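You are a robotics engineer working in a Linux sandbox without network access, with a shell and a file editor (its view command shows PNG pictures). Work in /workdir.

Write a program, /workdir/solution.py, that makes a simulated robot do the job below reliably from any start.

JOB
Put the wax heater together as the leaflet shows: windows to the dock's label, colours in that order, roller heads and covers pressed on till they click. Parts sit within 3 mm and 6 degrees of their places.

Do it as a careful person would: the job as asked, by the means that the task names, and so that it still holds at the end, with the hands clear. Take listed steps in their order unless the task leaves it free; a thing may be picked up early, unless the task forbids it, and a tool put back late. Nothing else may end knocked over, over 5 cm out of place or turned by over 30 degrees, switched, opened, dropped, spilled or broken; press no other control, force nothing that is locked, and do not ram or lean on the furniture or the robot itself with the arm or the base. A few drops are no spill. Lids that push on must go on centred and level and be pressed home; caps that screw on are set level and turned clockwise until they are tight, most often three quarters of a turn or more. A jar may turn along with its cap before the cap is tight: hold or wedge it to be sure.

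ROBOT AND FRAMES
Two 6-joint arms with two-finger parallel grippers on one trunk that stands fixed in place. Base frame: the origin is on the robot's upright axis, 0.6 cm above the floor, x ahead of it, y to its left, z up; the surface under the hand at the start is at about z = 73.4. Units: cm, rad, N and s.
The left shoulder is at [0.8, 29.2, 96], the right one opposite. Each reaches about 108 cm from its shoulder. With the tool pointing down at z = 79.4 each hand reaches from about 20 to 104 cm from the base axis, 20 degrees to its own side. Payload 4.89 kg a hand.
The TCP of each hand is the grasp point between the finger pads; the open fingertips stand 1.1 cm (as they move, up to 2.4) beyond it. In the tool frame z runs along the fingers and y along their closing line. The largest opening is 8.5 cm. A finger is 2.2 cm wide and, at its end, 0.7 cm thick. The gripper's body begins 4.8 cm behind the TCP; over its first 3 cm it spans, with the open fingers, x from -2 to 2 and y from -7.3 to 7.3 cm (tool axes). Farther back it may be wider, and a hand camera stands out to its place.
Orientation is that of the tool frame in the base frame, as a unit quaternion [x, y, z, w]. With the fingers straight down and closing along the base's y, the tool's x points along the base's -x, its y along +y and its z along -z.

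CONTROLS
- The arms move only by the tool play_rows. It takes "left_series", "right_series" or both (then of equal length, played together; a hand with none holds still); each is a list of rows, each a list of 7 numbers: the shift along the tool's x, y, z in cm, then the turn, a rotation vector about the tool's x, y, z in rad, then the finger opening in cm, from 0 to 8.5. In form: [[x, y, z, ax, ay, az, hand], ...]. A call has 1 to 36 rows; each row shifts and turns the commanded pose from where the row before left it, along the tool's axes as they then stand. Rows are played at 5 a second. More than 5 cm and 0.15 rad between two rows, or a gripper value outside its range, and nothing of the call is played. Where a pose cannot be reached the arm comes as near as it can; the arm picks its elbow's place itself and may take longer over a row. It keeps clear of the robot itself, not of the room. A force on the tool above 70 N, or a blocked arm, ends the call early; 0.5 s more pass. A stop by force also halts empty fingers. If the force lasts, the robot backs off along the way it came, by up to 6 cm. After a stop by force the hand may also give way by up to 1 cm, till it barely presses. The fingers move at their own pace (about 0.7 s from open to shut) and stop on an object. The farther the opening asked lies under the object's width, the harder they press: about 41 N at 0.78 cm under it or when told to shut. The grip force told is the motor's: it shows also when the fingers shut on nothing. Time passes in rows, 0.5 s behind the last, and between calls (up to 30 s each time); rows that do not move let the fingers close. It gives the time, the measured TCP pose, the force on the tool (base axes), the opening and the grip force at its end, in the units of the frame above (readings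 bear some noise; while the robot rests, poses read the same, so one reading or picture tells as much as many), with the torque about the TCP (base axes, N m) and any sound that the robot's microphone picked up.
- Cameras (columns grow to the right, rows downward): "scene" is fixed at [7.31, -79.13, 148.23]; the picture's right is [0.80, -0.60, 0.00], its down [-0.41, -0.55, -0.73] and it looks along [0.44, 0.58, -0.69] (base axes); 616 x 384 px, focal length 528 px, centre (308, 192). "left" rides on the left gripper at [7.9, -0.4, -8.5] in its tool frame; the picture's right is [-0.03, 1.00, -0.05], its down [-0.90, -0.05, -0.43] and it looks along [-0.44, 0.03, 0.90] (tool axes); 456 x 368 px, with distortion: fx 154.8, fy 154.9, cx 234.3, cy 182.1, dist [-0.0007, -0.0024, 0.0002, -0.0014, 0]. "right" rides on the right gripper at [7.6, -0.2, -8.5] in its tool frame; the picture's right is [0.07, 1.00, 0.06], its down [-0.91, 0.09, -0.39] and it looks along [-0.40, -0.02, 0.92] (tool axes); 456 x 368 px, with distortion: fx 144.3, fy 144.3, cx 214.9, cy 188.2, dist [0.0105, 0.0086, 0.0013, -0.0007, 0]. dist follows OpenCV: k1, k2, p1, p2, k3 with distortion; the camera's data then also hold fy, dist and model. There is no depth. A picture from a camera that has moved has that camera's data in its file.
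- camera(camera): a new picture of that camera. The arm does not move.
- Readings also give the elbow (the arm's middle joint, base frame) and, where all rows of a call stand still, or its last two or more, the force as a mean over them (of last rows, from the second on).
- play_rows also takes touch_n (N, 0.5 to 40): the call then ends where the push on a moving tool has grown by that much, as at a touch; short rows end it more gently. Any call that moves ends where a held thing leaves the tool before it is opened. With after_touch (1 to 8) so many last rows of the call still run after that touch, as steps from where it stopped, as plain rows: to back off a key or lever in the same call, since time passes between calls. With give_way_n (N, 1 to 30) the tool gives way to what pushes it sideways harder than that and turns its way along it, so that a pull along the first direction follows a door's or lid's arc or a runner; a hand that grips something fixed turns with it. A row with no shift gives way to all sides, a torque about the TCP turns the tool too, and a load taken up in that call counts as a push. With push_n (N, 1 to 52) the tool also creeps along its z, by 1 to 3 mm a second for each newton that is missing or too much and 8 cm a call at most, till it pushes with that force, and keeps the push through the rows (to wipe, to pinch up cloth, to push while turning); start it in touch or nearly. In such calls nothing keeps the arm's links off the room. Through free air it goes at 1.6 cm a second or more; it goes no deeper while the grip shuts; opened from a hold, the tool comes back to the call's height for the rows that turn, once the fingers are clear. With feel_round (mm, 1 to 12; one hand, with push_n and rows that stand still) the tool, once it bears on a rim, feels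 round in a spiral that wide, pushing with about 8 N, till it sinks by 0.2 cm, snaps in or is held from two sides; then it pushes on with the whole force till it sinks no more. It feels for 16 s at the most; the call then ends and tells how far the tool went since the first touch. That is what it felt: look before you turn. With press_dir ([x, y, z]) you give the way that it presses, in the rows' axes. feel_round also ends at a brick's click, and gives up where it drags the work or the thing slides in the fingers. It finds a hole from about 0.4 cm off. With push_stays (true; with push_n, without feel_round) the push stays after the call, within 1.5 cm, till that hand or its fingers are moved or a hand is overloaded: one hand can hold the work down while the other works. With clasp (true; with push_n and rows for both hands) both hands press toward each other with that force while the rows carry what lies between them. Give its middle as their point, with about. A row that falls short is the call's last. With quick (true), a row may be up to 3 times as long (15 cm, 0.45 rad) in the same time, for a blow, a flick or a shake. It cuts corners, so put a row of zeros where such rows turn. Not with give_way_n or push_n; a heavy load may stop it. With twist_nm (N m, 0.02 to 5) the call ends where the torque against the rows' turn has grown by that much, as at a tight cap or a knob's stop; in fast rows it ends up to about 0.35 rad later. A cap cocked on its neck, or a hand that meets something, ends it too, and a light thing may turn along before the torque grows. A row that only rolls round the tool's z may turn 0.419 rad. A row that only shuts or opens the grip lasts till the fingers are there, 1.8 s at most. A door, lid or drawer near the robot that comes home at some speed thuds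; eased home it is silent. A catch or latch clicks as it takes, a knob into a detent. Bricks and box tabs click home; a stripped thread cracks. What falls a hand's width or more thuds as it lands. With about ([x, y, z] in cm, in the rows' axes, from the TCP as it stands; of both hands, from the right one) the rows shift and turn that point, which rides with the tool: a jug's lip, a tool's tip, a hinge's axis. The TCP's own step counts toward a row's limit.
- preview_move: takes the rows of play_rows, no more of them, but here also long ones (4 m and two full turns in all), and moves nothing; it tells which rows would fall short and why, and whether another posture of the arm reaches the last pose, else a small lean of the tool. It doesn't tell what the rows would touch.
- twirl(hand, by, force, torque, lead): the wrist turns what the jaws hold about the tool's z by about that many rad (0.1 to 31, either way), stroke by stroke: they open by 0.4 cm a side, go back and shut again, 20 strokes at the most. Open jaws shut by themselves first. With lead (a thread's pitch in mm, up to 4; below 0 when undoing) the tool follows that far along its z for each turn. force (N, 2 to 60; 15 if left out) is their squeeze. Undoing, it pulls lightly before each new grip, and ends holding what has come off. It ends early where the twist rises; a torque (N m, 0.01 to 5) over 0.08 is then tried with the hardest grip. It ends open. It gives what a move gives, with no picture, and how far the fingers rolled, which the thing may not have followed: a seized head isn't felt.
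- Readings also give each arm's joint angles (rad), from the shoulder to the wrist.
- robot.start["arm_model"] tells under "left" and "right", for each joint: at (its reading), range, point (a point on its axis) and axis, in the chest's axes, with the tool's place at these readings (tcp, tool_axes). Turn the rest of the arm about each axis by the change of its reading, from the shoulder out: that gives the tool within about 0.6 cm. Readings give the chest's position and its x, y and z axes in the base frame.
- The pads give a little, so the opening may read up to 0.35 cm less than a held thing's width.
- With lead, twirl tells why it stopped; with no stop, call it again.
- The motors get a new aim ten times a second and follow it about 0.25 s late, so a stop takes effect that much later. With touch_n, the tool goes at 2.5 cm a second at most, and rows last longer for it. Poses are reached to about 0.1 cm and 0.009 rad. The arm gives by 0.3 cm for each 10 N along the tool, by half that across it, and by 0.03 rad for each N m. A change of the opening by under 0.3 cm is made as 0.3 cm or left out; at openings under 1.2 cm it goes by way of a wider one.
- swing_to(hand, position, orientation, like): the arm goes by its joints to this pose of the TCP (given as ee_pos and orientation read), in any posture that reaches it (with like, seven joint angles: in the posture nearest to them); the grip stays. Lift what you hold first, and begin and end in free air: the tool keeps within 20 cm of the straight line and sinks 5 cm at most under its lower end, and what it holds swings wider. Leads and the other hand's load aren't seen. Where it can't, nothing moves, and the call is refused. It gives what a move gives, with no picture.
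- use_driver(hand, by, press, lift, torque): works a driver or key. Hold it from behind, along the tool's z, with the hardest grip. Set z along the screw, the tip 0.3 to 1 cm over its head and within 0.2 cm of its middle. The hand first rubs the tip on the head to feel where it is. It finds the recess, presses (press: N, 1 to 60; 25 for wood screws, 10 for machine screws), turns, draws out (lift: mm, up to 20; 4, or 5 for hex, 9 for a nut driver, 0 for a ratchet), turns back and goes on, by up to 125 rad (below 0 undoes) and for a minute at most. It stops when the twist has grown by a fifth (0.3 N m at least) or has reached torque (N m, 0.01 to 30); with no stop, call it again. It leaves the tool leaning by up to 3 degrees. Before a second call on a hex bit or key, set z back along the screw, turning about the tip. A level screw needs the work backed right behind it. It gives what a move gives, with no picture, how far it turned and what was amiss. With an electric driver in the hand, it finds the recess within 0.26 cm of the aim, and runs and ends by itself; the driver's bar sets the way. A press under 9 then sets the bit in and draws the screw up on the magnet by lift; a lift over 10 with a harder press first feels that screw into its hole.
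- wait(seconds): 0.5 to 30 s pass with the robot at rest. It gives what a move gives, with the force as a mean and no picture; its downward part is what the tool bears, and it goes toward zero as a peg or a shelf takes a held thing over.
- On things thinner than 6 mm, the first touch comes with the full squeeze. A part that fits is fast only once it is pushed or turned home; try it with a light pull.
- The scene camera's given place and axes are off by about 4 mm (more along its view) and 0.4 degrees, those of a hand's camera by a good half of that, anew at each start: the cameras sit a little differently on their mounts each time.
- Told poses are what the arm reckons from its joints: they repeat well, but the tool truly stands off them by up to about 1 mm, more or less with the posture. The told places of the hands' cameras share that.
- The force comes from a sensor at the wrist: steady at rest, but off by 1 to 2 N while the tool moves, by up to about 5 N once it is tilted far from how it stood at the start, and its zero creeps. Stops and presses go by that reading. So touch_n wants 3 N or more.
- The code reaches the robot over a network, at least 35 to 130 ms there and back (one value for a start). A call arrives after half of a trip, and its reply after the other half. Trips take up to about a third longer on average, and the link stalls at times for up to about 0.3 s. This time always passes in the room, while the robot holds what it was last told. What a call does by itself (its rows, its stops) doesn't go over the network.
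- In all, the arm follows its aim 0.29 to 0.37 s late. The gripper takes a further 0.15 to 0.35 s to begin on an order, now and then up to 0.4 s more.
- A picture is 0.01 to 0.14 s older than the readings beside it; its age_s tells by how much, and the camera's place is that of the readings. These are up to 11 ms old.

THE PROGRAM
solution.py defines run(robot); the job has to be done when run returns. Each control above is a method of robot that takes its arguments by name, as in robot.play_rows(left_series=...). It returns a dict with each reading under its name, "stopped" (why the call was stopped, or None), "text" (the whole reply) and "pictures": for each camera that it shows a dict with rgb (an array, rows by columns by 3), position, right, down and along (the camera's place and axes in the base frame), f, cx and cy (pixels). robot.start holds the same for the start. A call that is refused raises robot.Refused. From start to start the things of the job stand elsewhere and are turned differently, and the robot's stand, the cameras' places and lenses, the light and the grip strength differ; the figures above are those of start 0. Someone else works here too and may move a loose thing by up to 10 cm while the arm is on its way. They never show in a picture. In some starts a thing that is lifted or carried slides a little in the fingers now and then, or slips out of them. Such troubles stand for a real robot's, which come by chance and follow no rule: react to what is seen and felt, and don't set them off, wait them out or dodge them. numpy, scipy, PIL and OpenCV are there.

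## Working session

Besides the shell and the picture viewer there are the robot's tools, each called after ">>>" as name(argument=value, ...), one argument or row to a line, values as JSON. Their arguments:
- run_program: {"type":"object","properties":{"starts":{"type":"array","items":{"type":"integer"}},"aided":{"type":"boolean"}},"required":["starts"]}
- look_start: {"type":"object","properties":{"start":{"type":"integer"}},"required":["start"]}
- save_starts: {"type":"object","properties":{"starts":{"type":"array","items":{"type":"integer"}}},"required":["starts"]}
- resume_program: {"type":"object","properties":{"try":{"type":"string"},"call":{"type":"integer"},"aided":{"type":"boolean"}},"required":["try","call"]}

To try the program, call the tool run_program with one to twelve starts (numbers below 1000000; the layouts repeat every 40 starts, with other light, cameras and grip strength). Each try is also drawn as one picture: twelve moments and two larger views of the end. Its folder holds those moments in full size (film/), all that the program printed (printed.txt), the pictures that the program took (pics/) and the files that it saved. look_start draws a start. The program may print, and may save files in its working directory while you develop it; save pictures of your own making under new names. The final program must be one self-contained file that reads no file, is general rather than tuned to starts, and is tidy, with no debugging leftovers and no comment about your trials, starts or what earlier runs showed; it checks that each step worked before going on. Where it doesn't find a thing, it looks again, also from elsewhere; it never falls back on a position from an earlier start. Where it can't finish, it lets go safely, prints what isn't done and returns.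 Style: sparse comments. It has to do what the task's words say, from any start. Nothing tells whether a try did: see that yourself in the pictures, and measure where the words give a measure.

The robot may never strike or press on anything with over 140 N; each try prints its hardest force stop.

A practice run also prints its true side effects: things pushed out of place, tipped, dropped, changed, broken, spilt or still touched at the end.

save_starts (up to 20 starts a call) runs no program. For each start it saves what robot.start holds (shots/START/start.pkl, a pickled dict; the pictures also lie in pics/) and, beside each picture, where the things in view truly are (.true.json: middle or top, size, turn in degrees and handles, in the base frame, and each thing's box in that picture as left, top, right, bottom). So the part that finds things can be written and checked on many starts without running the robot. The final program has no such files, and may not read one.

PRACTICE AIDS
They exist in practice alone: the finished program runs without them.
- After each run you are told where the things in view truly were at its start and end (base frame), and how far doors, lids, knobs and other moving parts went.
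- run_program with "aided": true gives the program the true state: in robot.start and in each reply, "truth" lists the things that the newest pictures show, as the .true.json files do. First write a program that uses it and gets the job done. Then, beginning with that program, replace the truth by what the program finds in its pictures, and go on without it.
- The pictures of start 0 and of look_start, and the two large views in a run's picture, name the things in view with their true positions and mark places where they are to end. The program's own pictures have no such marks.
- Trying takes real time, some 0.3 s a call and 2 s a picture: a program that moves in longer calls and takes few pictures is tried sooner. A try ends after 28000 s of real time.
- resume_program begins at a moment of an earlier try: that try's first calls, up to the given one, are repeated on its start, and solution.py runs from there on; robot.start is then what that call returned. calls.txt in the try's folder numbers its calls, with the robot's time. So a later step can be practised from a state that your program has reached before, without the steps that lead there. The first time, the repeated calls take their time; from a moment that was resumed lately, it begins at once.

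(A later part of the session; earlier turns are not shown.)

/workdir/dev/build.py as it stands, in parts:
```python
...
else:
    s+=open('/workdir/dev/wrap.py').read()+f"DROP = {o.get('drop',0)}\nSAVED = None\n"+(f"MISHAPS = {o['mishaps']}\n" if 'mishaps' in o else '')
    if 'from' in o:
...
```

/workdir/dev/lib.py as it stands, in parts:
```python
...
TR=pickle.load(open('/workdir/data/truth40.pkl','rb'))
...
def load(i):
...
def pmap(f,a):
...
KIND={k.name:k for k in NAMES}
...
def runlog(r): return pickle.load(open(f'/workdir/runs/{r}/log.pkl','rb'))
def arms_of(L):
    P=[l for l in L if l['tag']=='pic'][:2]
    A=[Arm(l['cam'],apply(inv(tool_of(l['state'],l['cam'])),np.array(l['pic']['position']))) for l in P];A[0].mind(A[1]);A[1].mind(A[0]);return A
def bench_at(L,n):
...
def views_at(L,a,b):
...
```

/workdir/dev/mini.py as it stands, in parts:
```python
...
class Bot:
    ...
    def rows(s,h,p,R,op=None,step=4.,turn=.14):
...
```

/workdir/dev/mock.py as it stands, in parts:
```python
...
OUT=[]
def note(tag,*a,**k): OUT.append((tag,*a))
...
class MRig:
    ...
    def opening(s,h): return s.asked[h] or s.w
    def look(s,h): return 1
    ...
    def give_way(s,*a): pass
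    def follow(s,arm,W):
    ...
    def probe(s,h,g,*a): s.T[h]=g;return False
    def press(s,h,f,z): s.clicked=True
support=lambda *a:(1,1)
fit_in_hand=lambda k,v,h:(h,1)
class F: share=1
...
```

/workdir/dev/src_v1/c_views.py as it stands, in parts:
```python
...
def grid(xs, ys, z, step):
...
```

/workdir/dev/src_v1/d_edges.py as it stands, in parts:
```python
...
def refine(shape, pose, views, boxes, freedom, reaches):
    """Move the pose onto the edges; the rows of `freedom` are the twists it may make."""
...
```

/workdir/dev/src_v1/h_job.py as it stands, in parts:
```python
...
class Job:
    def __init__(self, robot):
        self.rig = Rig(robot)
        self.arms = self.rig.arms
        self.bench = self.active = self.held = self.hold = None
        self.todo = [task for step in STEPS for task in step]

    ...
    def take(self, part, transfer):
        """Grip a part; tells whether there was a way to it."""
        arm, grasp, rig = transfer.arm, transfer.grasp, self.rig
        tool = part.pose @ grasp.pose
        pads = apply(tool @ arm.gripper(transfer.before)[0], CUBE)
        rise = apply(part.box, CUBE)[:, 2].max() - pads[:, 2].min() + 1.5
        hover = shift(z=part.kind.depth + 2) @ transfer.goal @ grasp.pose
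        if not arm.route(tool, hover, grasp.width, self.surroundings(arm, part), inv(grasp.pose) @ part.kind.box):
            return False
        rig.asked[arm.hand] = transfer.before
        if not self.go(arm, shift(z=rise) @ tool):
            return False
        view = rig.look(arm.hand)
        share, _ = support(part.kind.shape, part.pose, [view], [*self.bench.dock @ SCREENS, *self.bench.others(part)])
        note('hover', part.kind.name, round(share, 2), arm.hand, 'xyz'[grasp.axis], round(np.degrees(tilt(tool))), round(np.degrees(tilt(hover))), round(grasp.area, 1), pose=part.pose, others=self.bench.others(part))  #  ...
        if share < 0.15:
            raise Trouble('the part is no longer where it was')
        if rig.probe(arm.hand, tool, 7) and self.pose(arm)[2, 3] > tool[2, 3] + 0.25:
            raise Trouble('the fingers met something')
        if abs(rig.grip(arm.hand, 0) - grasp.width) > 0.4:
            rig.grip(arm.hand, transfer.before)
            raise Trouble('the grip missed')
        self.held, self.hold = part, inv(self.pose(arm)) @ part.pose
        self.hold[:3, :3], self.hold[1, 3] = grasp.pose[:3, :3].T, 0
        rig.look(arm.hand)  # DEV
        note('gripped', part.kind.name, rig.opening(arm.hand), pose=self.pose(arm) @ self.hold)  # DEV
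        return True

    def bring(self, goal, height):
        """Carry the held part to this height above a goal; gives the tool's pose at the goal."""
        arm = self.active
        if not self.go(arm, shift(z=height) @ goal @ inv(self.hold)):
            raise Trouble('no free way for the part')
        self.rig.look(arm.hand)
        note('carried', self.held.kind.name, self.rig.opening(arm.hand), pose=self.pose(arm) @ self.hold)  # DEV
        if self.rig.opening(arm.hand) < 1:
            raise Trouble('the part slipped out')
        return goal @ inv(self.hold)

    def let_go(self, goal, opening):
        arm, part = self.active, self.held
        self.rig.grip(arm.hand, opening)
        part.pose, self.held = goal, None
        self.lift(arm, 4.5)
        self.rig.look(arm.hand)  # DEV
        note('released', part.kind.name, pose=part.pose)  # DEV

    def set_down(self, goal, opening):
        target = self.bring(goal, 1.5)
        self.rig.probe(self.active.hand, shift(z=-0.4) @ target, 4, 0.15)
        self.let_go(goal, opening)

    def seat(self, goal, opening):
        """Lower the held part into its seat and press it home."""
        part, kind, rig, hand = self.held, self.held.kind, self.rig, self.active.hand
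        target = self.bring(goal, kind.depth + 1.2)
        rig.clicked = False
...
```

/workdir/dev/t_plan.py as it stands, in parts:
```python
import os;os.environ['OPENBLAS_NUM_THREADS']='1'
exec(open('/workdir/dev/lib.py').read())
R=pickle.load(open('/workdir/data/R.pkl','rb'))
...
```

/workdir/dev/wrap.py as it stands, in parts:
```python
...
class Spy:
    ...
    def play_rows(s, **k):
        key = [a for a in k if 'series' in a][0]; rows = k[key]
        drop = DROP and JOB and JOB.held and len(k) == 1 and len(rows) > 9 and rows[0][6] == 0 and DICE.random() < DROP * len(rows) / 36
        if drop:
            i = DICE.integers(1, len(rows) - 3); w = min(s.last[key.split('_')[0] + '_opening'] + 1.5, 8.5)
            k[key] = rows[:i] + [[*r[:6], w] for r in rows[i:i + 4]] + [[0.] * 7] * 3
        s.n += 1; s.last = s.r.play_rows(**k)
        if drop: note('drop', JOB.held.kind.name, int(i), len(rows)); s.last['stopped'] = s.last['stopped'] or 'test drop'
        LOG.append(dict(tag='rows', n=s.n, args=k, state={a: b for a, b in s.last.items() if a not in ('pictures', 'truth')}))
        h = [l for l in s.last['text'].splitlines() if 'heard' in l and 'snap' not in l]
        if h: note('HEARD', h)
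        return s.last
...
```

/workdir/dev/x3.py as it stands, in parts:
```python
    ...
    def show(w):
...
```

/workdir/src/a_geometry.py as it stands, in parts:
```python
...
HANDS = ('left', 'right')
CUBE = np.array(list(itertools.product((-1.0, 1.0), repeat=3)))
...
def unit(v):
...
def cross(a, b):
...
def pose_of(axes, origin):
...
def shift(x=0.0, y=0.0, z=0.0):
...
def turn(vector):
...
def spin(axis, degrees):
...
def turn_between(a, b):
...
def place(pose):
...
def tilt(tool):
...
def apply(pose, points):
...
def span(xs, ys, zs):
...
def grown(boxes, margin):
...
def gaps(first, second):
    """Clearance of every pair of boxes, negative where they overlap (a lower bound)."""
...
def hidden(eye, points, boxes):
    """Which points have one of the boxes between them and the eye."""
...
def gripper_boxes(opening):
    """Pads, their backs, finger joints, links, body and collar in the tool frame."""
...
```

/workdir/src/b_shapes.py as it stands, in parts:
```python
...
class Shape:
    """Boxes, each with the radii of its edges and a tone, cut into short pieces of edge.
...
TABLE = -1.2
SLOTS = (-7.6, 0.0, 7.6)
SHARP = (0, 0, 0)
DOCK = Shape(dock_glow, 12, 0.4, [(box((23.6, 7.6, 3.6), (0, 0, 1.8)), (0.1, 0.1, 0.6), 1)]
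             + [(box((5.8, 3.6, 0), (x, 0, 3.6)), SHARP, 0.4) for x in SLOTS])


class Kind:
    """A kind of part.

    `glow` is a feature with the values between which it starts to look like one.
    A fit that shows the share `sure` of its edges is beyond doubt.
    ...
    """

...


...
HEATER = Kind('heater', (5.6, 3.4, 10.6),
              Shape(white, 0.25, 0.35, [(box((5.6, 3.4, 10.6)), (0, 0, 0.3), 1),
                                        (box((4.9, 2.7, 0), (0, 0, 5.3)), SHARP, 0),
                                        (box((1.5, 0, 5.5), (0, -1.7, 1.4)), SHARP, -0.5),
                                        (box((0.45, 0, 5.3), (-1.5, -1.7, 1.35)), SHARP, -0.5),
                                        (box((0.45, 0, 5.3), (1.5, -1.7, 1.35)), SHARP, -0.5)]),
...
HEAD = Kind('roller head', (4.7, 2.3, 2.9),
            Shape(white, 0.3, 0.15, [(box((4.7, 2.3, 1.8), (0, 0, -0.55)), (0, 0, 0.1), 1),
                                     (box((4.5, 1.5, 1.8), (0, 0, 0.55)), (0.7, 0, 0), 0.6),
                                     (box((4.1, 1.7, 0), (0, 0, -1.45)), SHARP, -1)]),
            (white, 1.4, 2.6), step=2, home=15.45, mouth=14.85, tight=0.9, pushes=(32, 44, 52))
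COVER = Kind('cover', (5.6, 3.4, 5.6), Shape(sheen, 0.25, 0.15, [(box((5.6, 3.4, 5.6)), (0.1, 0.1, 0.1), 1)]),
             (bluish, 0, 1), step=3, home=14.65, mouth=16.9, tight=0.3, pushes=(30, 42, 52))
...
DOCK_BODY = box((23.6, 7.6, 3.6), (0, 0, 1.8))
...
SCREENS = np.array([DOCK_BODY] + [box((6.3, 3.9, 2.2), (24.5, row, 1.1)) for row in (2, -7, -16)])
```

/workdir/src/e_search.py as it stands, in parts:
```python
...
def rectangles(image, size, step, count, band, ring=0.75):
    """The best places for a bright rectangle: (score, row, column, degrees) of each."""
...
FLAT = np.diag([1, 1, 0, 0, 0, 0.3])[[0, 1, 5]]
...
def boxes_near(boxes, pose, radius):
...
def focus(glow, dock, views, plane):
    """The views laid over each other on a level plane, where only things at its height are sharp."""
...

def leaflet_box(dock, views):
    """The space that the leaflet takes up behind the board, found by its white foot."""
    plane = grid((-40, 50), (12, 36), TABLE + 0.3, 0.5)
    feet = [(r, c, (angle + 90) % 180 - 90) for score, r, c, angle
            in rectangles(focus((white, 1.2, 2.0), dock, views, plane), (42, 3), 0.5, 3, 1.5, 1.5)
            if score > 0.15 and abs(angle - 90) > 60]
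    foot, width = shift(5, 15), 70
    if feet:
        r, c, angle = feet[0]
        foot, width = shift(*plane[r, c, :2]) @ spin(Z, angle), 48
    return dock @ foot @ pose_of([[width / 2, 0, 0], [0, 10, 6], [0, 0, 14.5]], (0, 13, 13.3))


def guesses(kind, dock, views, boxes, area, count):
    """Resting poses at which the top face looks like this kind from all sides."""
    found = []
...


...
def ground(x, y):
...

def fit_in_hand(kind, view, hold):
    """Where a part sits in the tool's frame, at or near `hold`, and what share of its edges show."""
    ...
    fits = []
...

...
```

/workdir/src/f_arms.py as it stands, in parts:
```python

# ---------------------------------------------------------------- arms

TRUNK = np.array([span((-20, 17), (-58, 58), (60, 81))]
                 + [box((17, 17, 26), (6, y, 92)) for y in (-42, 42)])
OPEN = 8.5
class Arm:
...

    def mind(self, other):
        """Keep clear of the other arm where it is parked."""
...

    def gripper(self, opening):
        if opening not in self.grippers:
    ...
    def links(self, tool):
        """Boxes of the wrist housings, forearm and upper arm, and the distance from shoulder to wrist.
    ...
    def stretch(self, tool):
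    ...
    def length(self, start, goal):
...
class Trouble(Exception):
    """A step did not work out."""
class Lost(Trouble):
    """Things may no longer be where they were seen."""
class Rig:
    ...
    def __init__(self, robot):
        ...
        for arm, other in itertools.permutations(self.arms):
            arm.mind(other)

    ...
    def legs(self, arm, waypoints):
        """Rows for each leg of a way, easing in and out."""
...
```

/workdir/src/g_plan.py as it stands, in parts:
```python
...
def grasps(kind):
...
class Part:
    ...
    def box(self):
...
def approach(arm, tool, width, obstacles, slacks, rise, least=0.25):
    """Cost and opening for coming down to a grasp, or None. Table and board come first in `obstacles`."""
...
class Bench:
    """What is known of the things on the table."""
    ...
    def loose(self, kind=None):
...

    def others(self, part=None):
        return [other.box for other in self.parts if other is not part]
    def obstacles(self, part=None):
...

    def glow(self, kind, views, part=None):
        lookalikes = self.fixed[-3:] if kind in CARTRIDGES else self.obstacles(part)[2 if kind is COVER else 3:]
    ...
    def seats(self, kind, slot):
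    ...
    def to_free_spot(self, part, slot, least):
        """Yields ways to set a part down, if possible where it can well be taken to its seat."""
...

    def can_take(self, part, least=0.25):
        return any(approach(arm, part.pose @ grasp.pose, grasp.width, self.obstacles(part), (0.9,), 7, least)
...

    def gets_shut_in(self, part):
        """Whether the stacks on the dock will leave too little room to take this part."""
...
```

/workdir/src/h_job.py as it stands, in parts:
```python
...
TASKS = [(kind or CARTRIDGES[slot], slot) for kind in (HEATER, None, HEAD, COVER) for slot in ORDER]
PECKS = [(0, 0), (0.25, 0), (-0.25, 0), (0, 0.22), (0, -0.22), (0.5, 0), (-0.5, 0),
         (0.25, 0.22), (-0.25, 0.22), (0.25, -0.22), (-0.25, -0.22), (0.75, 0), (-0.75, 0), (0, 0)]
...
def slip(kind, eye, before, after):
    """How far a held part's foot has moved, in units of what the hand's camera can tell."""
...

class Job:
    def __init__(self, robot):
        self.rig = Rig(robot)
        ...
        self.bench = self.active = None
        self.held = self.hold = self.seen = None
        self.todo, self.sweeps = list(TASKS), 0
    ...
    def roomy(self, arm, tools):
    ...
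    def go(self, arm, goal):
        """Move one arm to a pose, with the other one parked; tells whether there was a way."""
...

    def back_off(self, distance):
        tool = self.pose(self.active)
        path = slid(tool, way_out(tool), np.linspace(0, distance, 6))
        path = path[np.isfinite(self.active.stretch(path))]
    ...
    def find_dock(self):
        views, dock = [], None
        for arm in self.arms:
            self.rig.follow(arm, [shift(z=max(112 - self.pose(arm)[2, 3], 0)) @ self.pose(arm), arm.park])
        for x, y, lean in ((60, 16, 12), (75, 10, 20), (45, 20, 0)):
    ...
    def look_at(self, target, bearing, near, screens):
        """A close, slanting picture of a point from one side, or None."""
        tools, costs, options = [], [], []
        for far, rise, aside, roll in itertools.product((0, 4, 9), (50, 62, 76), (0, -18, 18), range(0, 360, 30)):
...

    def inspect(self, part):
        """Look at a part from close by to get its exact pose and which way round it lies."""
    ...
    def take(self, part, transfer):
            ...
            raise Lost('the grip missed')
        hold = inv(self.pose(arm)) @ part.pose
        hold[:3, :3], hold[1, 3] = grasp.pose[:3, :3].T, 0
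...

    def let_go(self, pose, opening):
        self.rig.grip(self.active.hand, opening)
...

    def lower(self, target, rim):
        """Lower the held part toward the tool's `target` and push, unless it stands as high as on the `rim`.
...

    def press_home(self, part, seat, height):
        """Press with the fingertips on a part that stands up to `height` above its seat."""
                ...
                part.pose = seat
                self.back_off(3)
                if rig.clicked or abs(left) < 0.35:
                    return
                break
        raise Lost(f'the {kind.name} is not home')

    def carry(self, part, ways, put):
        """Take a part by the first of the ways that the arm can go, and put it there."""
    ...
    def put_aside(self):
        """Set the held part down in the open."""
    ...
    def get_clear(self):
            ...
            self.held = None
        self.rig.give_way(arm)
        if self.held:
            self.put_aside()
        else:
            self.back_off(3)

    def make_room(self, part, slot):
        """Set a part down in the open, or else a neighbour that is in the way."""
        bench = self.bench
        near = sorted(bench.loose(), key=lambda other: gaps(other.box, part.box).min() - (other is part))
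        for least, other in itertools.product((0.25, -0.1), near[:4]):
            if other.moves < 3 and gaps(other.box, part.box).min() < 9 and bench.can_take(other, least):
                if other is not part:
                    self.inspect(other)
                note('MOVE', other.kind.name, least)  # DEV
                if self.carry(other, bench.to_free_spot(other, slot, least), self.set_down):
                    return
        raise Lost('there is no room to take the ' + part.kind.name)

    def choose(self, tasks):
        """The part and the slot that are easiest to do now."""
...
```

```bash
cd /workdir && python3 - <<'E'
import re
p='src/e_search.py';s=open(p).read()
a=s.index('def leaflet_box');b=s.index('def guesses')
s=s[:a]+'''def leaflet_box(dock, views):
    """The space that the leaflet takes up behind the board, found by its white foot."""
    plane = grid((-40, 50), (12, 36), TABLE + 0.3, 0.5)
    feet = [dock @ shift(*plane[r, c, :2], TABLE) @ spin(Z, (angle + 90) % 180 - 90) @ shift(y=-1.7) for score, r, c, angle
            in rectangles(focus((white, 1.2, 2.0), dock, views, plane), (42, 3), 0.5, 3, 1.5, 1.5)
            if score > 0.15 and abs(angle - 90) > 60]
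    foot, width = dock @ shift(5, 14, TABLE), 70
    if feet:
        page = refine(LEAFLET, feet[0] @ spin(X, -20), views, [dock @ DOCK_BODY], 2 * FLAT, (2, 2, 1.4, 1, 0.6, 0.4))
        foot, width = page @ spin(X, 20), 44
    return foot @ pose_of([[width / 2, 0, 0], [0, 10, 5], [0, 0, 13.75]], (0, 14.6, 13.75))


'''+s[b:]
open(p,'w').write(s)
p='src/b_shapes.py';s=open(p).read()
s=s.replace('''

class Kind:''','''LEAFLET = Shape(white, 0.5, 1, [(box((42, 0.05, 28.2), (0, 0, 14.1)), SHARP, 1)])


class Kind:''',1).replace("for x in SLOTS])\nLEAFLET","for x in SLOTS])\nLEAFLET")
open(p,'w').write(s)
E
grep -n -B2 -A3 "^LEAFLET" src/b_shapes.py | cut -c1-100
cat > /tmp/b.py <<'E'
import sys
sys.path.insert(0,'/workdir/dev')
from lib import *
def one(i):
    if isinstance(i,int): V,D=load(i)
    else:
        L=runlog(i);d=[l for l in L if l['tag']=='dock'][0];V=views_at(L,3,d['n']);D=d['dock'];i=int(i.split('start')[1])
    t=[t for t in TR[i] if 'leaflet' in t['name'] or 'sheet' in t['name']]
    t=min(t,key=lambda t:norm(np.array(t['centre'])-place(D)))
    b=leaflet_box(D,V);F=shift(*t['centre'])@spin(Z,t['yaw']);b=inv(F)@b
    return [*place(b)[:2]-(0,14.6),np.degrees(np.arctan2(b[1,0],b[0,0])),norm(b[:3,0])]
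for A in(range(40),[r[14:] for r in glob.glob('/workdir/runs/01[67]*')]):
    E=np.array(pmap(one,A));print(np.percentile(E,[0,10,50,90,100],axis=0).T)
E
python3 /tmp/b.py
```

```text
111-DOCK = Shape(dock_glow, 12, 0.4, [(box((23.6, 7.6, 3.6), (0, 0, 1.8)), (0.1, 0.1, 0.6), 1)]
112-             + [(box((5.8, 3.6, 0), (x, 0, 3.6)), SHARP, 0.4) for x in SLOTS])
113:LEAFLET = Shape(white, 0.5, 1, [(box((42, 0.05, 28.2), (0, 0, 14.1)), SHARP, 1)])
114-
115-
116-class Kind:
[[-0.19 -0.15  0.    0.09  3.48]
 [-9.44 -9.34 -9.29 -9.21 -9.15]
 [-0.55 -0.26  0.11  0.42  0.51]
 [22.   22.   22.   22.   22.  ]]
[[-0.19 -0.16 -0.06  0.06  0.67]
 [-9.44 -9.36 -9.27 -9.19 -9.18]
 [-0.34 -0.26  0.06  0.49  0.56]
 [22.   22.   22.   22.   22.  ]]
```

```bash
cd /workdir && sed -i 's/spin(X, 20), 44/spin(X, 20), 46/; s/(0, 14.6, 13.75))/(0, 14.4, 13.75))/' src/e_search.py && python3 - <<'E'
p='/workdir/src/f_arms.py';s=open(p).read()
s=s.replace('''TRUNK = np.array([span((-20, 17), (-58, 58), (60, 81))]''','''TRUNK = np.array([span((-20, 17), (-58, 58), (60, 81)), span((-15, 13), (-19.5, 19.5), (81, 150))]''')
open(p,'w').write(s)
E
cat > dev/t_take.py <<'E'
# where on the table can a dropped part be taken?
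import sys
sys.path.insert(0,'/workdir/dev')
from lib import *
def one(a):
    r,name=a;L=runlog(r);d=[l for l in L if l['tag']=='dock'][0];D=d['dock'];B=Bench(arms_of(L),D,leaflet_box(D,views_at(L,3,d['n'])));k=KIND[name];del L
    for kk,s in TASKS:
        if kk.step<k.step or (kk.step==k.step and s!=2): B.parts.append(Part(kk,B.seats(kk,s)[0]));B.parts[-1].slot=s
    rng=np.random.default_rng(1);rows=[]
    for y in range(22,-25,-3):
        row=''
        for x in range(-48,57,3):
            c=' '
            for _ in range(6):
                rest=spin(X,rng.choice([90,-90]));P=shift(x+rng.uniform(-1.5,1.5),y+rng.uniform(-1.5,1.5),0)@spin(Z,rng.uniform(0,360))@rest
                g={ground(*q[:2]) for q in apply(P@k.box,CUBE)};P[2,3]=ground(*P[:2,3])+k.size[1]/2;p=Part(k,D@P)
                if gaps(p.box,B.obstacles()).min()>-.05: c='.' if B.can_take(p) else 'o' if B.can_take(p,-.1) else '#';break
            row+=c
        rows.append(row)
    return [f'{r} {name}'.ljust(35)]+rows
R=pmap(one,[('017_start7','roller head'),('017_start1','cover'),('017_start4','roller head'),('017_start30','green cartridge')])
for l in zip(*R):print('|'.join(l))
E
time python3 dev/t_take.py
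```

```text
017_start7 roller head             |017_start1 cover                   |017_start4 roller head             |017_start30 green cartridge        
                        .#......#..|          ...               #######|          #                ........|                          .........
                        ...........|          .....             #######|          #                ........|                          ........#
           ...o. ..oo..o...........|          ........o#        #######|          ......o....   .  ........|                     #     ........
....... ..o... .o  .  .. ..........|....    .  ..  ...    .o.  o#######|.....o .  .  .. .....    ..........|o   #          .  . ...... ........
...................................|...................##o#.....#..####|...................................|...#. ##................... .......
..............#.o.o................|.................#. ##...........#.|...................................|.....o........  ###. ... ..........
............    .    ..    ........|............         .#    ........|............         ...  .........|............          .     .......
............         ..    ........|............          .    ........|............         ...  .........|..... ......          .    ........
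............         ..o...........|...........           .    ........|............         ...#..........|...........           .    ........
............    ..  ...    ........|..... ......          .    ........|.............  . .  ...    ........|..... .....         ...     .......
.......................   .........|................... ...    ........|.......................    ........|..... .......  . .....      .......
........................ ..........|.......................    ........|.......................o ..........|..... .................    ........
........................  .........|.......................    ........|........................  .........|.....o.................     .......
........................   ........|.......................    ........|.......................    ........|..... .................     .......
...................................|....................... .  ........|.....#................. o.........#|..... .................    ........
...........  ......................|.......       .       .   .........|.....o....... .... .o. .o#........#|......                   o ........
real	1m58.877s
user	3m46.469s
sys	0m0.375s
```

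```bash
cd /workdir && rm -rf dev/src_v2 && cp -r src dev/src_v2 && cat > dev/edit.py <<'E'
def sub(path, old, new):
    p='/workdir/'+path;s=open(p).read();assert s.count(old)==1,(path,s.count(old),old[:60]);open(p,'w').write(s.replace(old,new))
def between(path, a, b, new):
    p='/workdir/'+path;s=open(p).read();i=s.index(a);j=s.index(b,i) if b else len(s);open(p,'w').write(s[:i]+new+s[j:])
E
python3 - <<'E'
import sys;sys.path.insert(0,'/workdir/dev')
from edit import *
between('src/f_arms.py','    def mind(','    def gripper(','''    def mind(self, other, tool, *loads):
        """Keep clear of the other arm, whose tool stands in this pose."""
        self.robot = np.array([*TRUNK, *grown([*tool @ other.gripper(OPEN), *other.links(tool)[0], *loads], 1)])

''')
sub('src/f_arms.py','arm.mind(other)','arm.mind(other, other.park)')
sub('dev/lib.py','A[0].mind(A[1]);A[1].mind(A[0])','A[0].mind(A[1],A[1].park);A[1].mind(A[0],A[0].park)')
between('src/e_search.py','def fit_in_hand','# ------------','''def fit_in_hand(kind, views, hold, screens):
    """Where a part sits in the tool frame of the first view, at or near `hold`, and what share of its edges show."""
    tool, fits = views[0].tool, []
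    views[0].clear[:] = 1
    freedom = np.diag([0.3, 0.05, 0.3, 0, 0.02, 0])[[0, 1, 2, 4]] @ np.kron(np.eye(2), tool[:3, :3].T)
    for slide, angle in [(0, 0), *itertools.product((0.4, 0.8, 1.2), np.arange(0.3, 6.2, 0.63))]:
        start = tool @ shift(slide * np.sin(angle), 0, slide * np.cos(angle)) @ hold
        pose = refine(kind.outline, start, views, screens, freedom, (0.3, 0.2, 0.15))
        share, _ = support(kind.outline, pose, views, screens)
        fits.append((share - 0.05 * (slide + (slide > 0)), share, inv(tool) @ pose))
    _, share, hold = max(fits, key=lambda fit: fit[0])
    return hold, share


''')
H='src/h_job.py'
between(H,'PECKS = ','MISHAPS','''PECKS = [(0, 0), (0, 0), (0.22, 0), (-0.22, 0), (0, 0.2), (0, -0.2), (0, 0), (0.45, 0), (-0.45, 0),
         (0.22, 0.2), (-0.22, 0.2), (0.22, -0.2), (-0.22, -0.2), (0.7, 0), (-0.7, 0), (0, 0.4), (0, -0.4), (0, 0)]
GLANCES = np.array([spin(Z, roll) @ spin(X, aside) @ spin(Y, 11)
                    for aside in (0, -18, 18, -36, 36) for roll in range(0, 360, 30)])
''')
sub(H,'''class Job:
''','''def viewpoints(target, bearing, rise, distance):
    """Frames at a place beside the target, each turned like a tool whose camera sees the target from there."""
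    away = apply(spin(Z, bearing) @ spin(Y, -rise), X)
    return shift(*target + distance * away) @ turn(turn_between(Z, away)) @ spin(Y, 180) @ GLANCES


class Job:
''')
sub(H,'self.held = self.hold = self.seen = None','self.held = self.hold = None')
sub(H,'''    def back_off(self, distance):
''','''    def back_off(self, distance):
        self.rig.give_way(self.active)
''')
between(H,'        tools, costs, options = [], [], []','        for arm in self.arms:\n            own = tools','''        stands, options = list(itertools.product((0, 4, 9), (50, 62, 76))), []
        tools = np.vstack([viewpoints(target, bearing, rise, near + far)[:36] for far, rise in stands])
        costs = np.repeat([3 * far + 1.3 * (rise - 50) for far, rise in stands], 36) + 50 * hidden(target, place(tools), screens)
''')
sub(H,'''    def inspect(self, part):''','''    def side_ways(self, arm, screens):
        """Yields ways for the free arm to where it sees the held part across the holding hand's line of sight."""
        tool, shape = self.pose(self.active), self.held.kind.shape
        points = apply(tool @ self.hold, shape.corner)
        target, options = points.mean(0), []
        sight = unit(target - apply(tool, self.active.eye))
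        for bearing, rise, distance in itertools.product(range(0, 360, 15), (10, 25, 40), (14, 18, 23, 29, 36)):
            tools = viewpoints(target, bearing, rise, distance)
            eye = place(tools[0])
            seen = 1 - hidden(eye, points, screens).mean()
            options.append((seen * norm(cross(sight, unit(target - eye))) / (distance + 15), tools @ shift(*-arm.eye)))
        for _, tools in sorted(options, key=lambda option: -option[0])[:250]:
            tools = tools[(tilt(tools) < 1.05) & np.isfinite(arm.stretch(tools))]
            tools = tools[self.roomy(arm, tools) > 2.1] if len(tools) else tools
            if len(tools):
                yield self.way(arm, self.pose(arm), tools[arm.length(self.pose(arm), tools).argmin()], OPEN)

    def look_across(self, screens):
        """A picture of the held part by the other hand's camera, or None."""
        rig, tool = self.rig, self.pose(self.active)
        arm, = (arm for arm in self.arms if arm is not self.active)
        arm.mind(self.active, tool, tool @ self.hold @ self.held.kind.box)
        screens = [*screens, *self.active.links(tool)[0], tool @ self.active.gripper(OPEN)[-1]]
        way = next(filter(None, itertools.islice(self.side_ways(arm, screens), 8)), None)
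        try:
            if way:
                rig.asked[arm.hand] = OPEN
                rig.follow(arm, way)
                return rig.look(arm.hand)
        finally:
            if way:
                rig.follow(arm, self.way(arm, self.pose(arm), arm.park, OPEN) or [*way[::-1], arm.park])
            arm.mind(self.active, self.active.park)
        return None

    def inspect(self, part):''')
between(H,'        hold = inv(self.pose(arm)) @ part.pose','    def let_go','''        self.held, self.hold = part, inv(self.pose(arm)) @ part.pose
        self.hold[:3, :3], self.hold[1, 3] = grasp.pose[:3, :3].T, 0
        return True

    def watch_hold(self, doubtful):
        """Follow the held part if it has slid, by a second picture where there is doubt; tells whether it has."""
        arm, kind, tool = self.active, self.held.kind, self.pose(self.active)
        screens = [*tool @ gripper_boxes(self.rig.opening(arm.hand) + 0.3), *self.bench.dock @ SCREENS,
                   *boxes_near(self.bench.others(self.held), tool, 15)]
        views = [self.rig.look(arm.hand)]
        seen, share = fit_in_hand(kind, views, self.hold, screens)
        note('carried', kind.name, self.rig.opening(arm.hand), round(share, 2), round(slip(kind, arm.eye, self.hold, seen), 1), pose=tool @ self.hold)  # DEV
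        doubtful = doubtful or ALWAYS  # DEV
        if doubtful or slip(kind, arm.eye, self.hold, seen) > 1:
            views += filter(None, [self.look_across(screens)])
            seen, share = fit_in_hand(kind, views, self.hold, screens)
            note('across', kind.name, len(views), round(norm(views[-1].eye - place(tool @ seen))), round(share, 2), round(slip(kind, arm.eye, self.hold, seen), 1), pose=tool @ seen, hold=self.hold, screens=screens)  # DEV
        slid_far = share > 0.45 and slip(kind, arm.eye, self.hold, seen) > (1 if len(views) > 1 else 2.5)
        if slid_far:
            self.hold = seen
            note('SLID', kind.name, pose=tool @ self.hold)  # DEV
        return slid_far

    def bring(self, goal, height):
        """Carry the held part to this height above a goal."""
        if not self.go(self.active, shift(z=height) @ goal @ inv(self.hold)):
            raise Trouble('no free way for the ' + self.held.kind.name)
        self.check_grip()

    def check_grip(self):
        if self.rig.opening(self.active.hand) < 1:
            raise Lost(f'the {self.held.kind.name} slipped out')

''')
between(H,'    def lower(','    def press_home','''    def lower(self, target, felt):
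        """Lower the held part toward the tool's `target`, and push if it has entered; tells whether it is home.

        `felt` collects the heights at which the part has borne a light push.
        """
        kind, rig, hand = self.held.kind, self.rig, self.active.hand

        def left():
            return rig.tool(hand)[2, 3] - target[2, 3]

        def tell(what):  # DEV
            note('  ' + what, self.bench.dock[:3, :3].T @ (place(rig.tool(hand)) - place(target)), rig.state[hand + '_ft_force'], rig.clicked, (rig.state['stopped'] or '')[:17])  # DEV
        rig.probe(hand, shift(z=left()) @ target, 5, 0.2)
        tell('over')  # DEV
        rig.probe(hand, shift(z=kind.depth - 0.6) @ target, 4, 0.15)
        tell('mouth')  # DEV
        if left() > kind.depth - 0.35 or kind is HEAD:
            rig.press(hand, 20 if kind is HEAD else 11, target[2, 3])
            tell('light')  # DEV
        entered = left() < (min([1, *felt]) - 0.08 if kind is HEAD else max([kind.depth, *felt]) - 0.33)
        felt.append(left())
        if entered and kind is not HEAD and left() > 0.3:
            rig.probe(hand, target, 35 if kind.tight > 1 else 12, 0.3)
            tell('lower')  # DEV
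        if not entered or left() > kind.tight + 0.9:
            return False
        for force in kind.pushes:
            if left() < -0.5 or (rig.clicked and left() < 0.15):
                break
            rig.press(hand, force, target[2, 3])
            tell('press')  # DEV
            if not kind.clicks and left() < 0.15:
                break
        return rig.clicked if kind.clicks else abs(left()) < (0.9 if kind is HEATER else 0.25)

    def seat(self, goal, opening):
        """Bring the held part to its seat, feel for the mouth, and push it home."""
        part, kind = self.held, self.held.kind
        self.bring(goal, kind.depth + 2)
        self.rig.clicked, felt = False, []
        for count, (across, along) in enumerate(PECKS):
            if count in (0, 1, 6, 13) and self.watch_hold(count > 0 or kind is HEAD):
                felt.clear()
            target = goal @ inv(self.hold)
            home = self.lower(shift(*across * cross(Z, target[:3, 1]) + along * target[:3, 1]) @ target, felt)
            self.check_grip()
            height = (self.pose(self.active) - target)[2, 3]
            if home or height < (-0.5 if kind is COVER else kind.depth - 1.2) and kind is not HEAD:
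                self.let_go(goal, opening)
                if not home:
                    self.press_home(part, goal, kind.tight)
                return
            note('PECK', kind.name, round(height, 2))  # DEV
            self.back_off(kind.depth + 1.2 - min(height, kind.depth))
            if height < -0.5:
                break
        raise Trouble(f'the {kind.name} does not go into its seat')

''')
sub(H,'''        self.rig.give_way(arm)
        if self.held:
            self.put_aside()
        else:
            self.back_off(3)
''','''        self.back_off(3)
        if self.held:
            self.watch_hold(True)
            self.put_aside()
''')
between(H,'    def make_room','    def choose','''    def make_room(self, part, slot):
        """Set a part down in the open, or else a neighbour that is in the way."""
        bench = self.bench
        for least in (0.25, -0.1):
            for other in [part, *bench.blockers(part, least)]:
                if other.moves < 3 and bench.can_take(other, least):
                    if other is not part:
                        self.inspect(other)
                    note('MOVE', other.kind.name, least)  # DEV
                    if self.carry(other, bench.to_free_spot(other, slot, least), self.set_down):
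                        return
        raise Lost('there is no room to take the ' + part.kind.name)

''')
between('src/g_plan.py','    def can_take','    def gets_shut_in','''    def can_take(self, part, least=0.25, without=()):
        obstacles = self.obstacles(part, *without)
        return any(approach(arm, part.pose @ grasp.pose, grasp.width, obstacles, (0.9,), 7, least)
                   for grasp in grasps(part.kind) for arm in self.arms
                   if tilt(part.pose @ grasp.pose) < 1.13 and part.pose[2, :3] @ grasp.centre > -0.3)

    def blockers(self, part, least):
        """The fewest loose neighbours without which the part could be taken."""
        near = sorted((other for other in self.loose() if other is not part), key=lambda other: gaps(other.box, part.box).min())
        groups = (group for count in (1, 2, 4) for group in itertools.combinations(near[:4], min(count, len(near))))
        return next((group for group in groups if self.can_take(part, least, group)), ())

''')
between('src/g_plan.py','    def others(','    def glow(','''    def others(self, *parts):
        return [other.box for other in self.parts if other not in parts]

    def obstacles(self, *parts):
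        return np.array([*self.fixed, *self.others(*parts)])

''')
sub('dev/wrap.py',"k[key] = rows[:i] + [[*r[:6], w] for r in rows[i:i + 4]] + [[0.] * 7] * 3","i = min(i, 27); k[key] = rows[:i] + [[*r[:6], w] for r in rows[i:i + 4]] + [[0.] * 6 + [w]] * 2 + [[0.] * 7] * 3")
E
cat dev/build.py; grep -n "fit_in_hand\|mind\|watch_hold\|def lower\|\.lower" dev/mock.py
```

```text
# python3 dev/build.py [aid|final] [exp=FILE] [from=RUN:CALL]
import glob,sys,pickle,base64
s=''.join(open(f).read() for f in sorted(glob.glob('/workdir/src/*.py')))
o=dict(a.split('=') for a in sys.argv if '=' in a)
if 'final' in sys.argv: s=''.join(l for l in s.splitlines(True) if not l.rstrip().endswith('# DEV'))
else:
    s+=open('/workdir/dev/wrap.py').read()+f"DROP = {o.get('drop',0)}\nSAVED = None\n"+(f"MISHAPS = {o['mishaps']}\n" if 'mishaps' in o else '')
    if 'from' in o:
        r,c=o['from'].split(':');L=pickle.load(open(f'/workdir/runs/{r}/log.pkl','rb'))
        st=[l for l in L if l['tag'] in('dock','state') and l['n']<=int(c)][-1];print('state from call',st['n'])
        s+=f"import base64\nSAVED = pickle.loads(base64.b64decode({base64.b64encode(pickle.dumps(st))!r}))\n"
    if 'exp' in o: s+=open(o['exp']).read()
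open('/workdir/solution.py','w').write(s);compile(s,'solution.py','exec');print(len(s.splitlines()),'lines')
28:fit_in_hand=lambda k,v,h:(h,1)
```

```bash
cd /workdir && sed -i "s/DROP = {o.get('drop',0)}\\\\n/DROP = {o.get('drop',0)}\\\\nALWAYS = {o.get('always',0)}\\\\n/" dev/build.py && sed -i 's/^fit_in_hand=lambda k,v,h:(h,1)/fit_in_hand=lambda k,v,h,s:(h,1);ALWAYS=1/' dev/mock.py && cat dev/mock.py | cut -c1-220
```

```text
# kinematic mock: python3 dev/mock.py [layouts]
import os;os.environ['OPENBLAS_NUM_THREADS']='1'
src=open('/workdir/dev/t_plan.py').read();exec(src[:src.index('def one')])
OUT=[]
def note(tag,*a,**k): OUT.append((tag,*a))
def keep(j): pass
def restore(j): return False
def hazard(B,p):
    x,y,z=apply(inv(B.dock),p).T;return z/10+8*np.exp(np.minimum((.8*z+2-np.minimum(y+24.8,x+53))/4,1))
class MRig:
    def __init__(s,B):
        s.arms=B.arms;s.T={a.hand:a.park for a in s.arms};s.asked=dict.fromkeys(HANDS,OPEN);s.clicked=False;s.state={'left_ft_force':0,'right_ft_force':0,'stopped':None};s.rows=0;s.risk=[];s.w=0;s.legs=[]
    def tool(s,h): return s.T[h]
    def opening(s,h): return s.asked[h] or s.w
    def look(s,h): return 1
    def grip(s,h,o): s.asked[h]=o;return s.opening(h)
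    def play(s,*a): pass
    def give_way(s,*a): pass
    def follow(s,arm,W):
        if s.job.held: s.legs.append(len(W))
        for w in W:
            n=int(arm.length(s.T[arm.hand],w))+3;s.rows+=n
            if s.job.held: s.risk+=list(hazard(s.job.bench,place(arm.tool(np.linspace(arm.stance(s.T[arm.hand]),arm.stance(w),n))@s.job.hold)))
            s.T[arm.hand]=w
    def probe(s,h,g,*a): s.T[h]=g;return False
    def press(s,h,f,z): s.clicked=True
support=lambda *a:(1,1)
fit_in_hand=lambda k,v,h,s:(h,1);ALWAYS=1
class F: share=1
def examine(k,P,*a): f=F();f.pose=P;return f,9
_route=route;ST=[0,0,0.]
def route(*a,**k):
    t=time.time();w=_route(*a,**k);ST[w is None]+=1;ST[2]+=time.time()-t;return w
class MJob(Job):
    def __init__(s,B):
        s.rig=MRig(B);s.rig.job=s;s.arms=B.arms;s.bench=B;s.active=s.held=s.hold=s.seen=None;s.todo=list(TASKS);s.phantoms=[];s.sweeps=0
    def survey(s,*a): OUT.append(('sweep',len(s.sweep())))
    def check_windows(s): pass
    def take(s,p,t): s.rig.w=t.grasp.width;return Job.take(s,p,t)
MISHAPS=1
def one(i):
    OUT.clear();ST[:]=0,0,0;J=MJob(bench(i));t0=time.time();J.survey()
    try: J.work()
    except Trouble as t: OUT.append(('STOP',t))
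    o=' '.join(f"{a[3][0]}{a[4]}{a[5]}/{a[6]}" if a[0]=='hover' else f'v{a[2]}' if a[0]=='inspect' else ' '.join(map(str,a)) for a in OUT if a[0].isupper() or (a[0]=='hover' and os.environ.get('V')) or (a[0]=='inspect' a
    return f'{i}: left {len(J.todo)} rows {J.rig.rows} risk {np.mean(J.rig.risk):.1f}x{len(J.rig.risk)} legs {np.mean(J.rig.legs):.1f} routes {ST[0]}/{ST[1]} {ST[2]:.0f}s cpu {time.time()-t0:.0f}s {o}'
if __name__=='__main__':
    [grasps(k) for k in NAMES]
    print('\n'.join(pmap(one,[int(a) for a in sys.argv[1:]] or range(40))))
```

```bash
cd /workdir && python3 - <<'E'
import sys;sys.path.insert(0,'/workdir/dev')
from edit import *
M='dev/mock.py'
sub(M,"    def look(s,h): return 1\n","    def look(s,h): v=F();v.eye=apply(s.T[h],s.arms[HANDS.index(h)].eye);return v\n")
sub(M,"        if s.job.held: s.legs.append(len(W))","        if s.job.held and arm is s.job.active: s.legs.append(len(W))")
sub(M,"            if s.job.held: s.risk","            if s.job.held and arm is s.job.active: s.risk")
sub(M,"    return f'{i}: left","    o+=' X '+' '.join(str(a[3]) if a[2]>1 else '--' for a in OUT if a[0]=='across')\n    return f'{i}: left")
E
time python3 dev/mock.py 0 1 2 3 4 7 9 12 | cut -c1-200
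```

```text
multiprocessing.pool.RemoteTraceback: 
"""
Traceback (most recent call last):
  File "/workdir/dev/mock.py", line 42, in one
    OUT.clear();ST[:]=0,0,0;J=MJob(bench(i));t0=time.time();J.survey()
                                   ~~~~~^^^
  File "<string>", line 6, in bench
TypeError: Arm.mind() missing 1 required positional argument: 'tool'
"""

The above exception was the direct cause of the following exception:

Traceback (most recent call last):
  File "/workdir/dev/mock.py", line 50, in <module>
    print('\n'.join(pmap(one,[int(a) for a in sys.argv[1:]] or range(40))))
                    ~~~~^^^^^^^^^^^^^^^^^^^^^^^^^^^^^^^^^^^^^^^^^^^^^^^^^
  File "<string>", line 34, in pmap
TypeError: Arm.mind() missing 1 required positional argument: 'tool'

real	0m3.452s
user	0m3.302s
sys	0m0.082s
```

```bash
cd /workdir && sed -i -E 's/mind\(([A-Za-z]+\[[01]\])\)/mind(\1,\1.park)/g' dev/t_plan.py && time python3 dev/mock.py 0 1 2 3 4 7 9 12 2>&1 | tail -12 | cut -c1-200
```

```text
0: left 0 rows 1943 risk 2.6x330 legs 4.0 routes 127/0 5s cpu 14s  X 24 24 24 14 15 14 14 14 14 14 14 14
1: left 0 rows 2437 risk 2.4x421 legs 3.9 routes 151/0 6s cpu 26s MOVE roller head early MOVE roller head 0.25 MOVE roller head 0.25 X 24 24 24 15 15 15 14 18 14 14 18 14
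2: left 0 rows 2538 risk 2.1x444 legs 3.6 routes 165/0 7s cpu 32s MOVE yellow cartridge -0.1 MOVE pink cartridge 0.25 MOVE cover 0.25 MOVE roller head 0.25 X 24 24 24 15 15 14 14 14 14 14 14 14
3: left 0 rows 2332 risk 2.1x398 legs 3.7 routes 142/0 6s cpu 20s MOVE roller head 0.25 MOVE cover 0.25 X 24 24 24 15 15 15 14 14 14 14 14 14
4: left 0 rows 2850 risk 1.7x529 legs 3.6 routes 164/1 8s cpu 34s MOVE cover early MOVE green cartridge 0.25 MOVE roller head 0.25 MOVE roller head 0.25 MOVE cover 0.25 X 23 23 15 14 14 14 14 14 14 14
7: left 0 rows 2502 risk 2.5x443 legs 3.9 routes 161/0 6s cpu 29s MOVE pink cartridge 0.25 MOVE roller head 0.25 MOVE cover 0.25 MOVE cover 0.25 X 23 24 24 15 15 15 14 14 14 14 14 14
9: left 0 rows 2166 risk 2.0x383 legs 3.6 routes 141/0 5s cpu 20s MOVE roller head early MOVE roller head 0.25 X 23 23 24 15 15 15 14 14 14 18 14 14
12: left 0 rows 2282 risk 2.2x414 legs 4.1 routes 140/1 6s cpu 18s MOVE roller head 0.25 X 23 24 24 15 15 15 14 14 14 14 14 14
real	1m41.258s
user	3m12.663s
sys	0m2.895s
```

```bash
cd /workdir && V=1 python3 dev/mock.py 4 2>&1 | tail -2 | cut -c1-500; python3 dev/build.py always=1
```

```text
4: left 0 rows 2850 risk 1.7x529 legs 3.6 routes 164/1 8s cpu 34s MOVE cover early lz8/8 ly0/0 ly0/0 lx45/45 ry0/0 ry0/0 MOVE green cartridge 0.25 rx15/75 ly8/8 lx38/53 MOVE roller head 0.25 rx0/0 lx52/38 MOVE roller head 0.25 lx0/0 lx52/38 lx38/53 rx45/45 MOVE cover 0.25 rx0/0 rx45/45 X 23 23 15 14 14 14 14 14 14 14 14 14
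1876 lines
```

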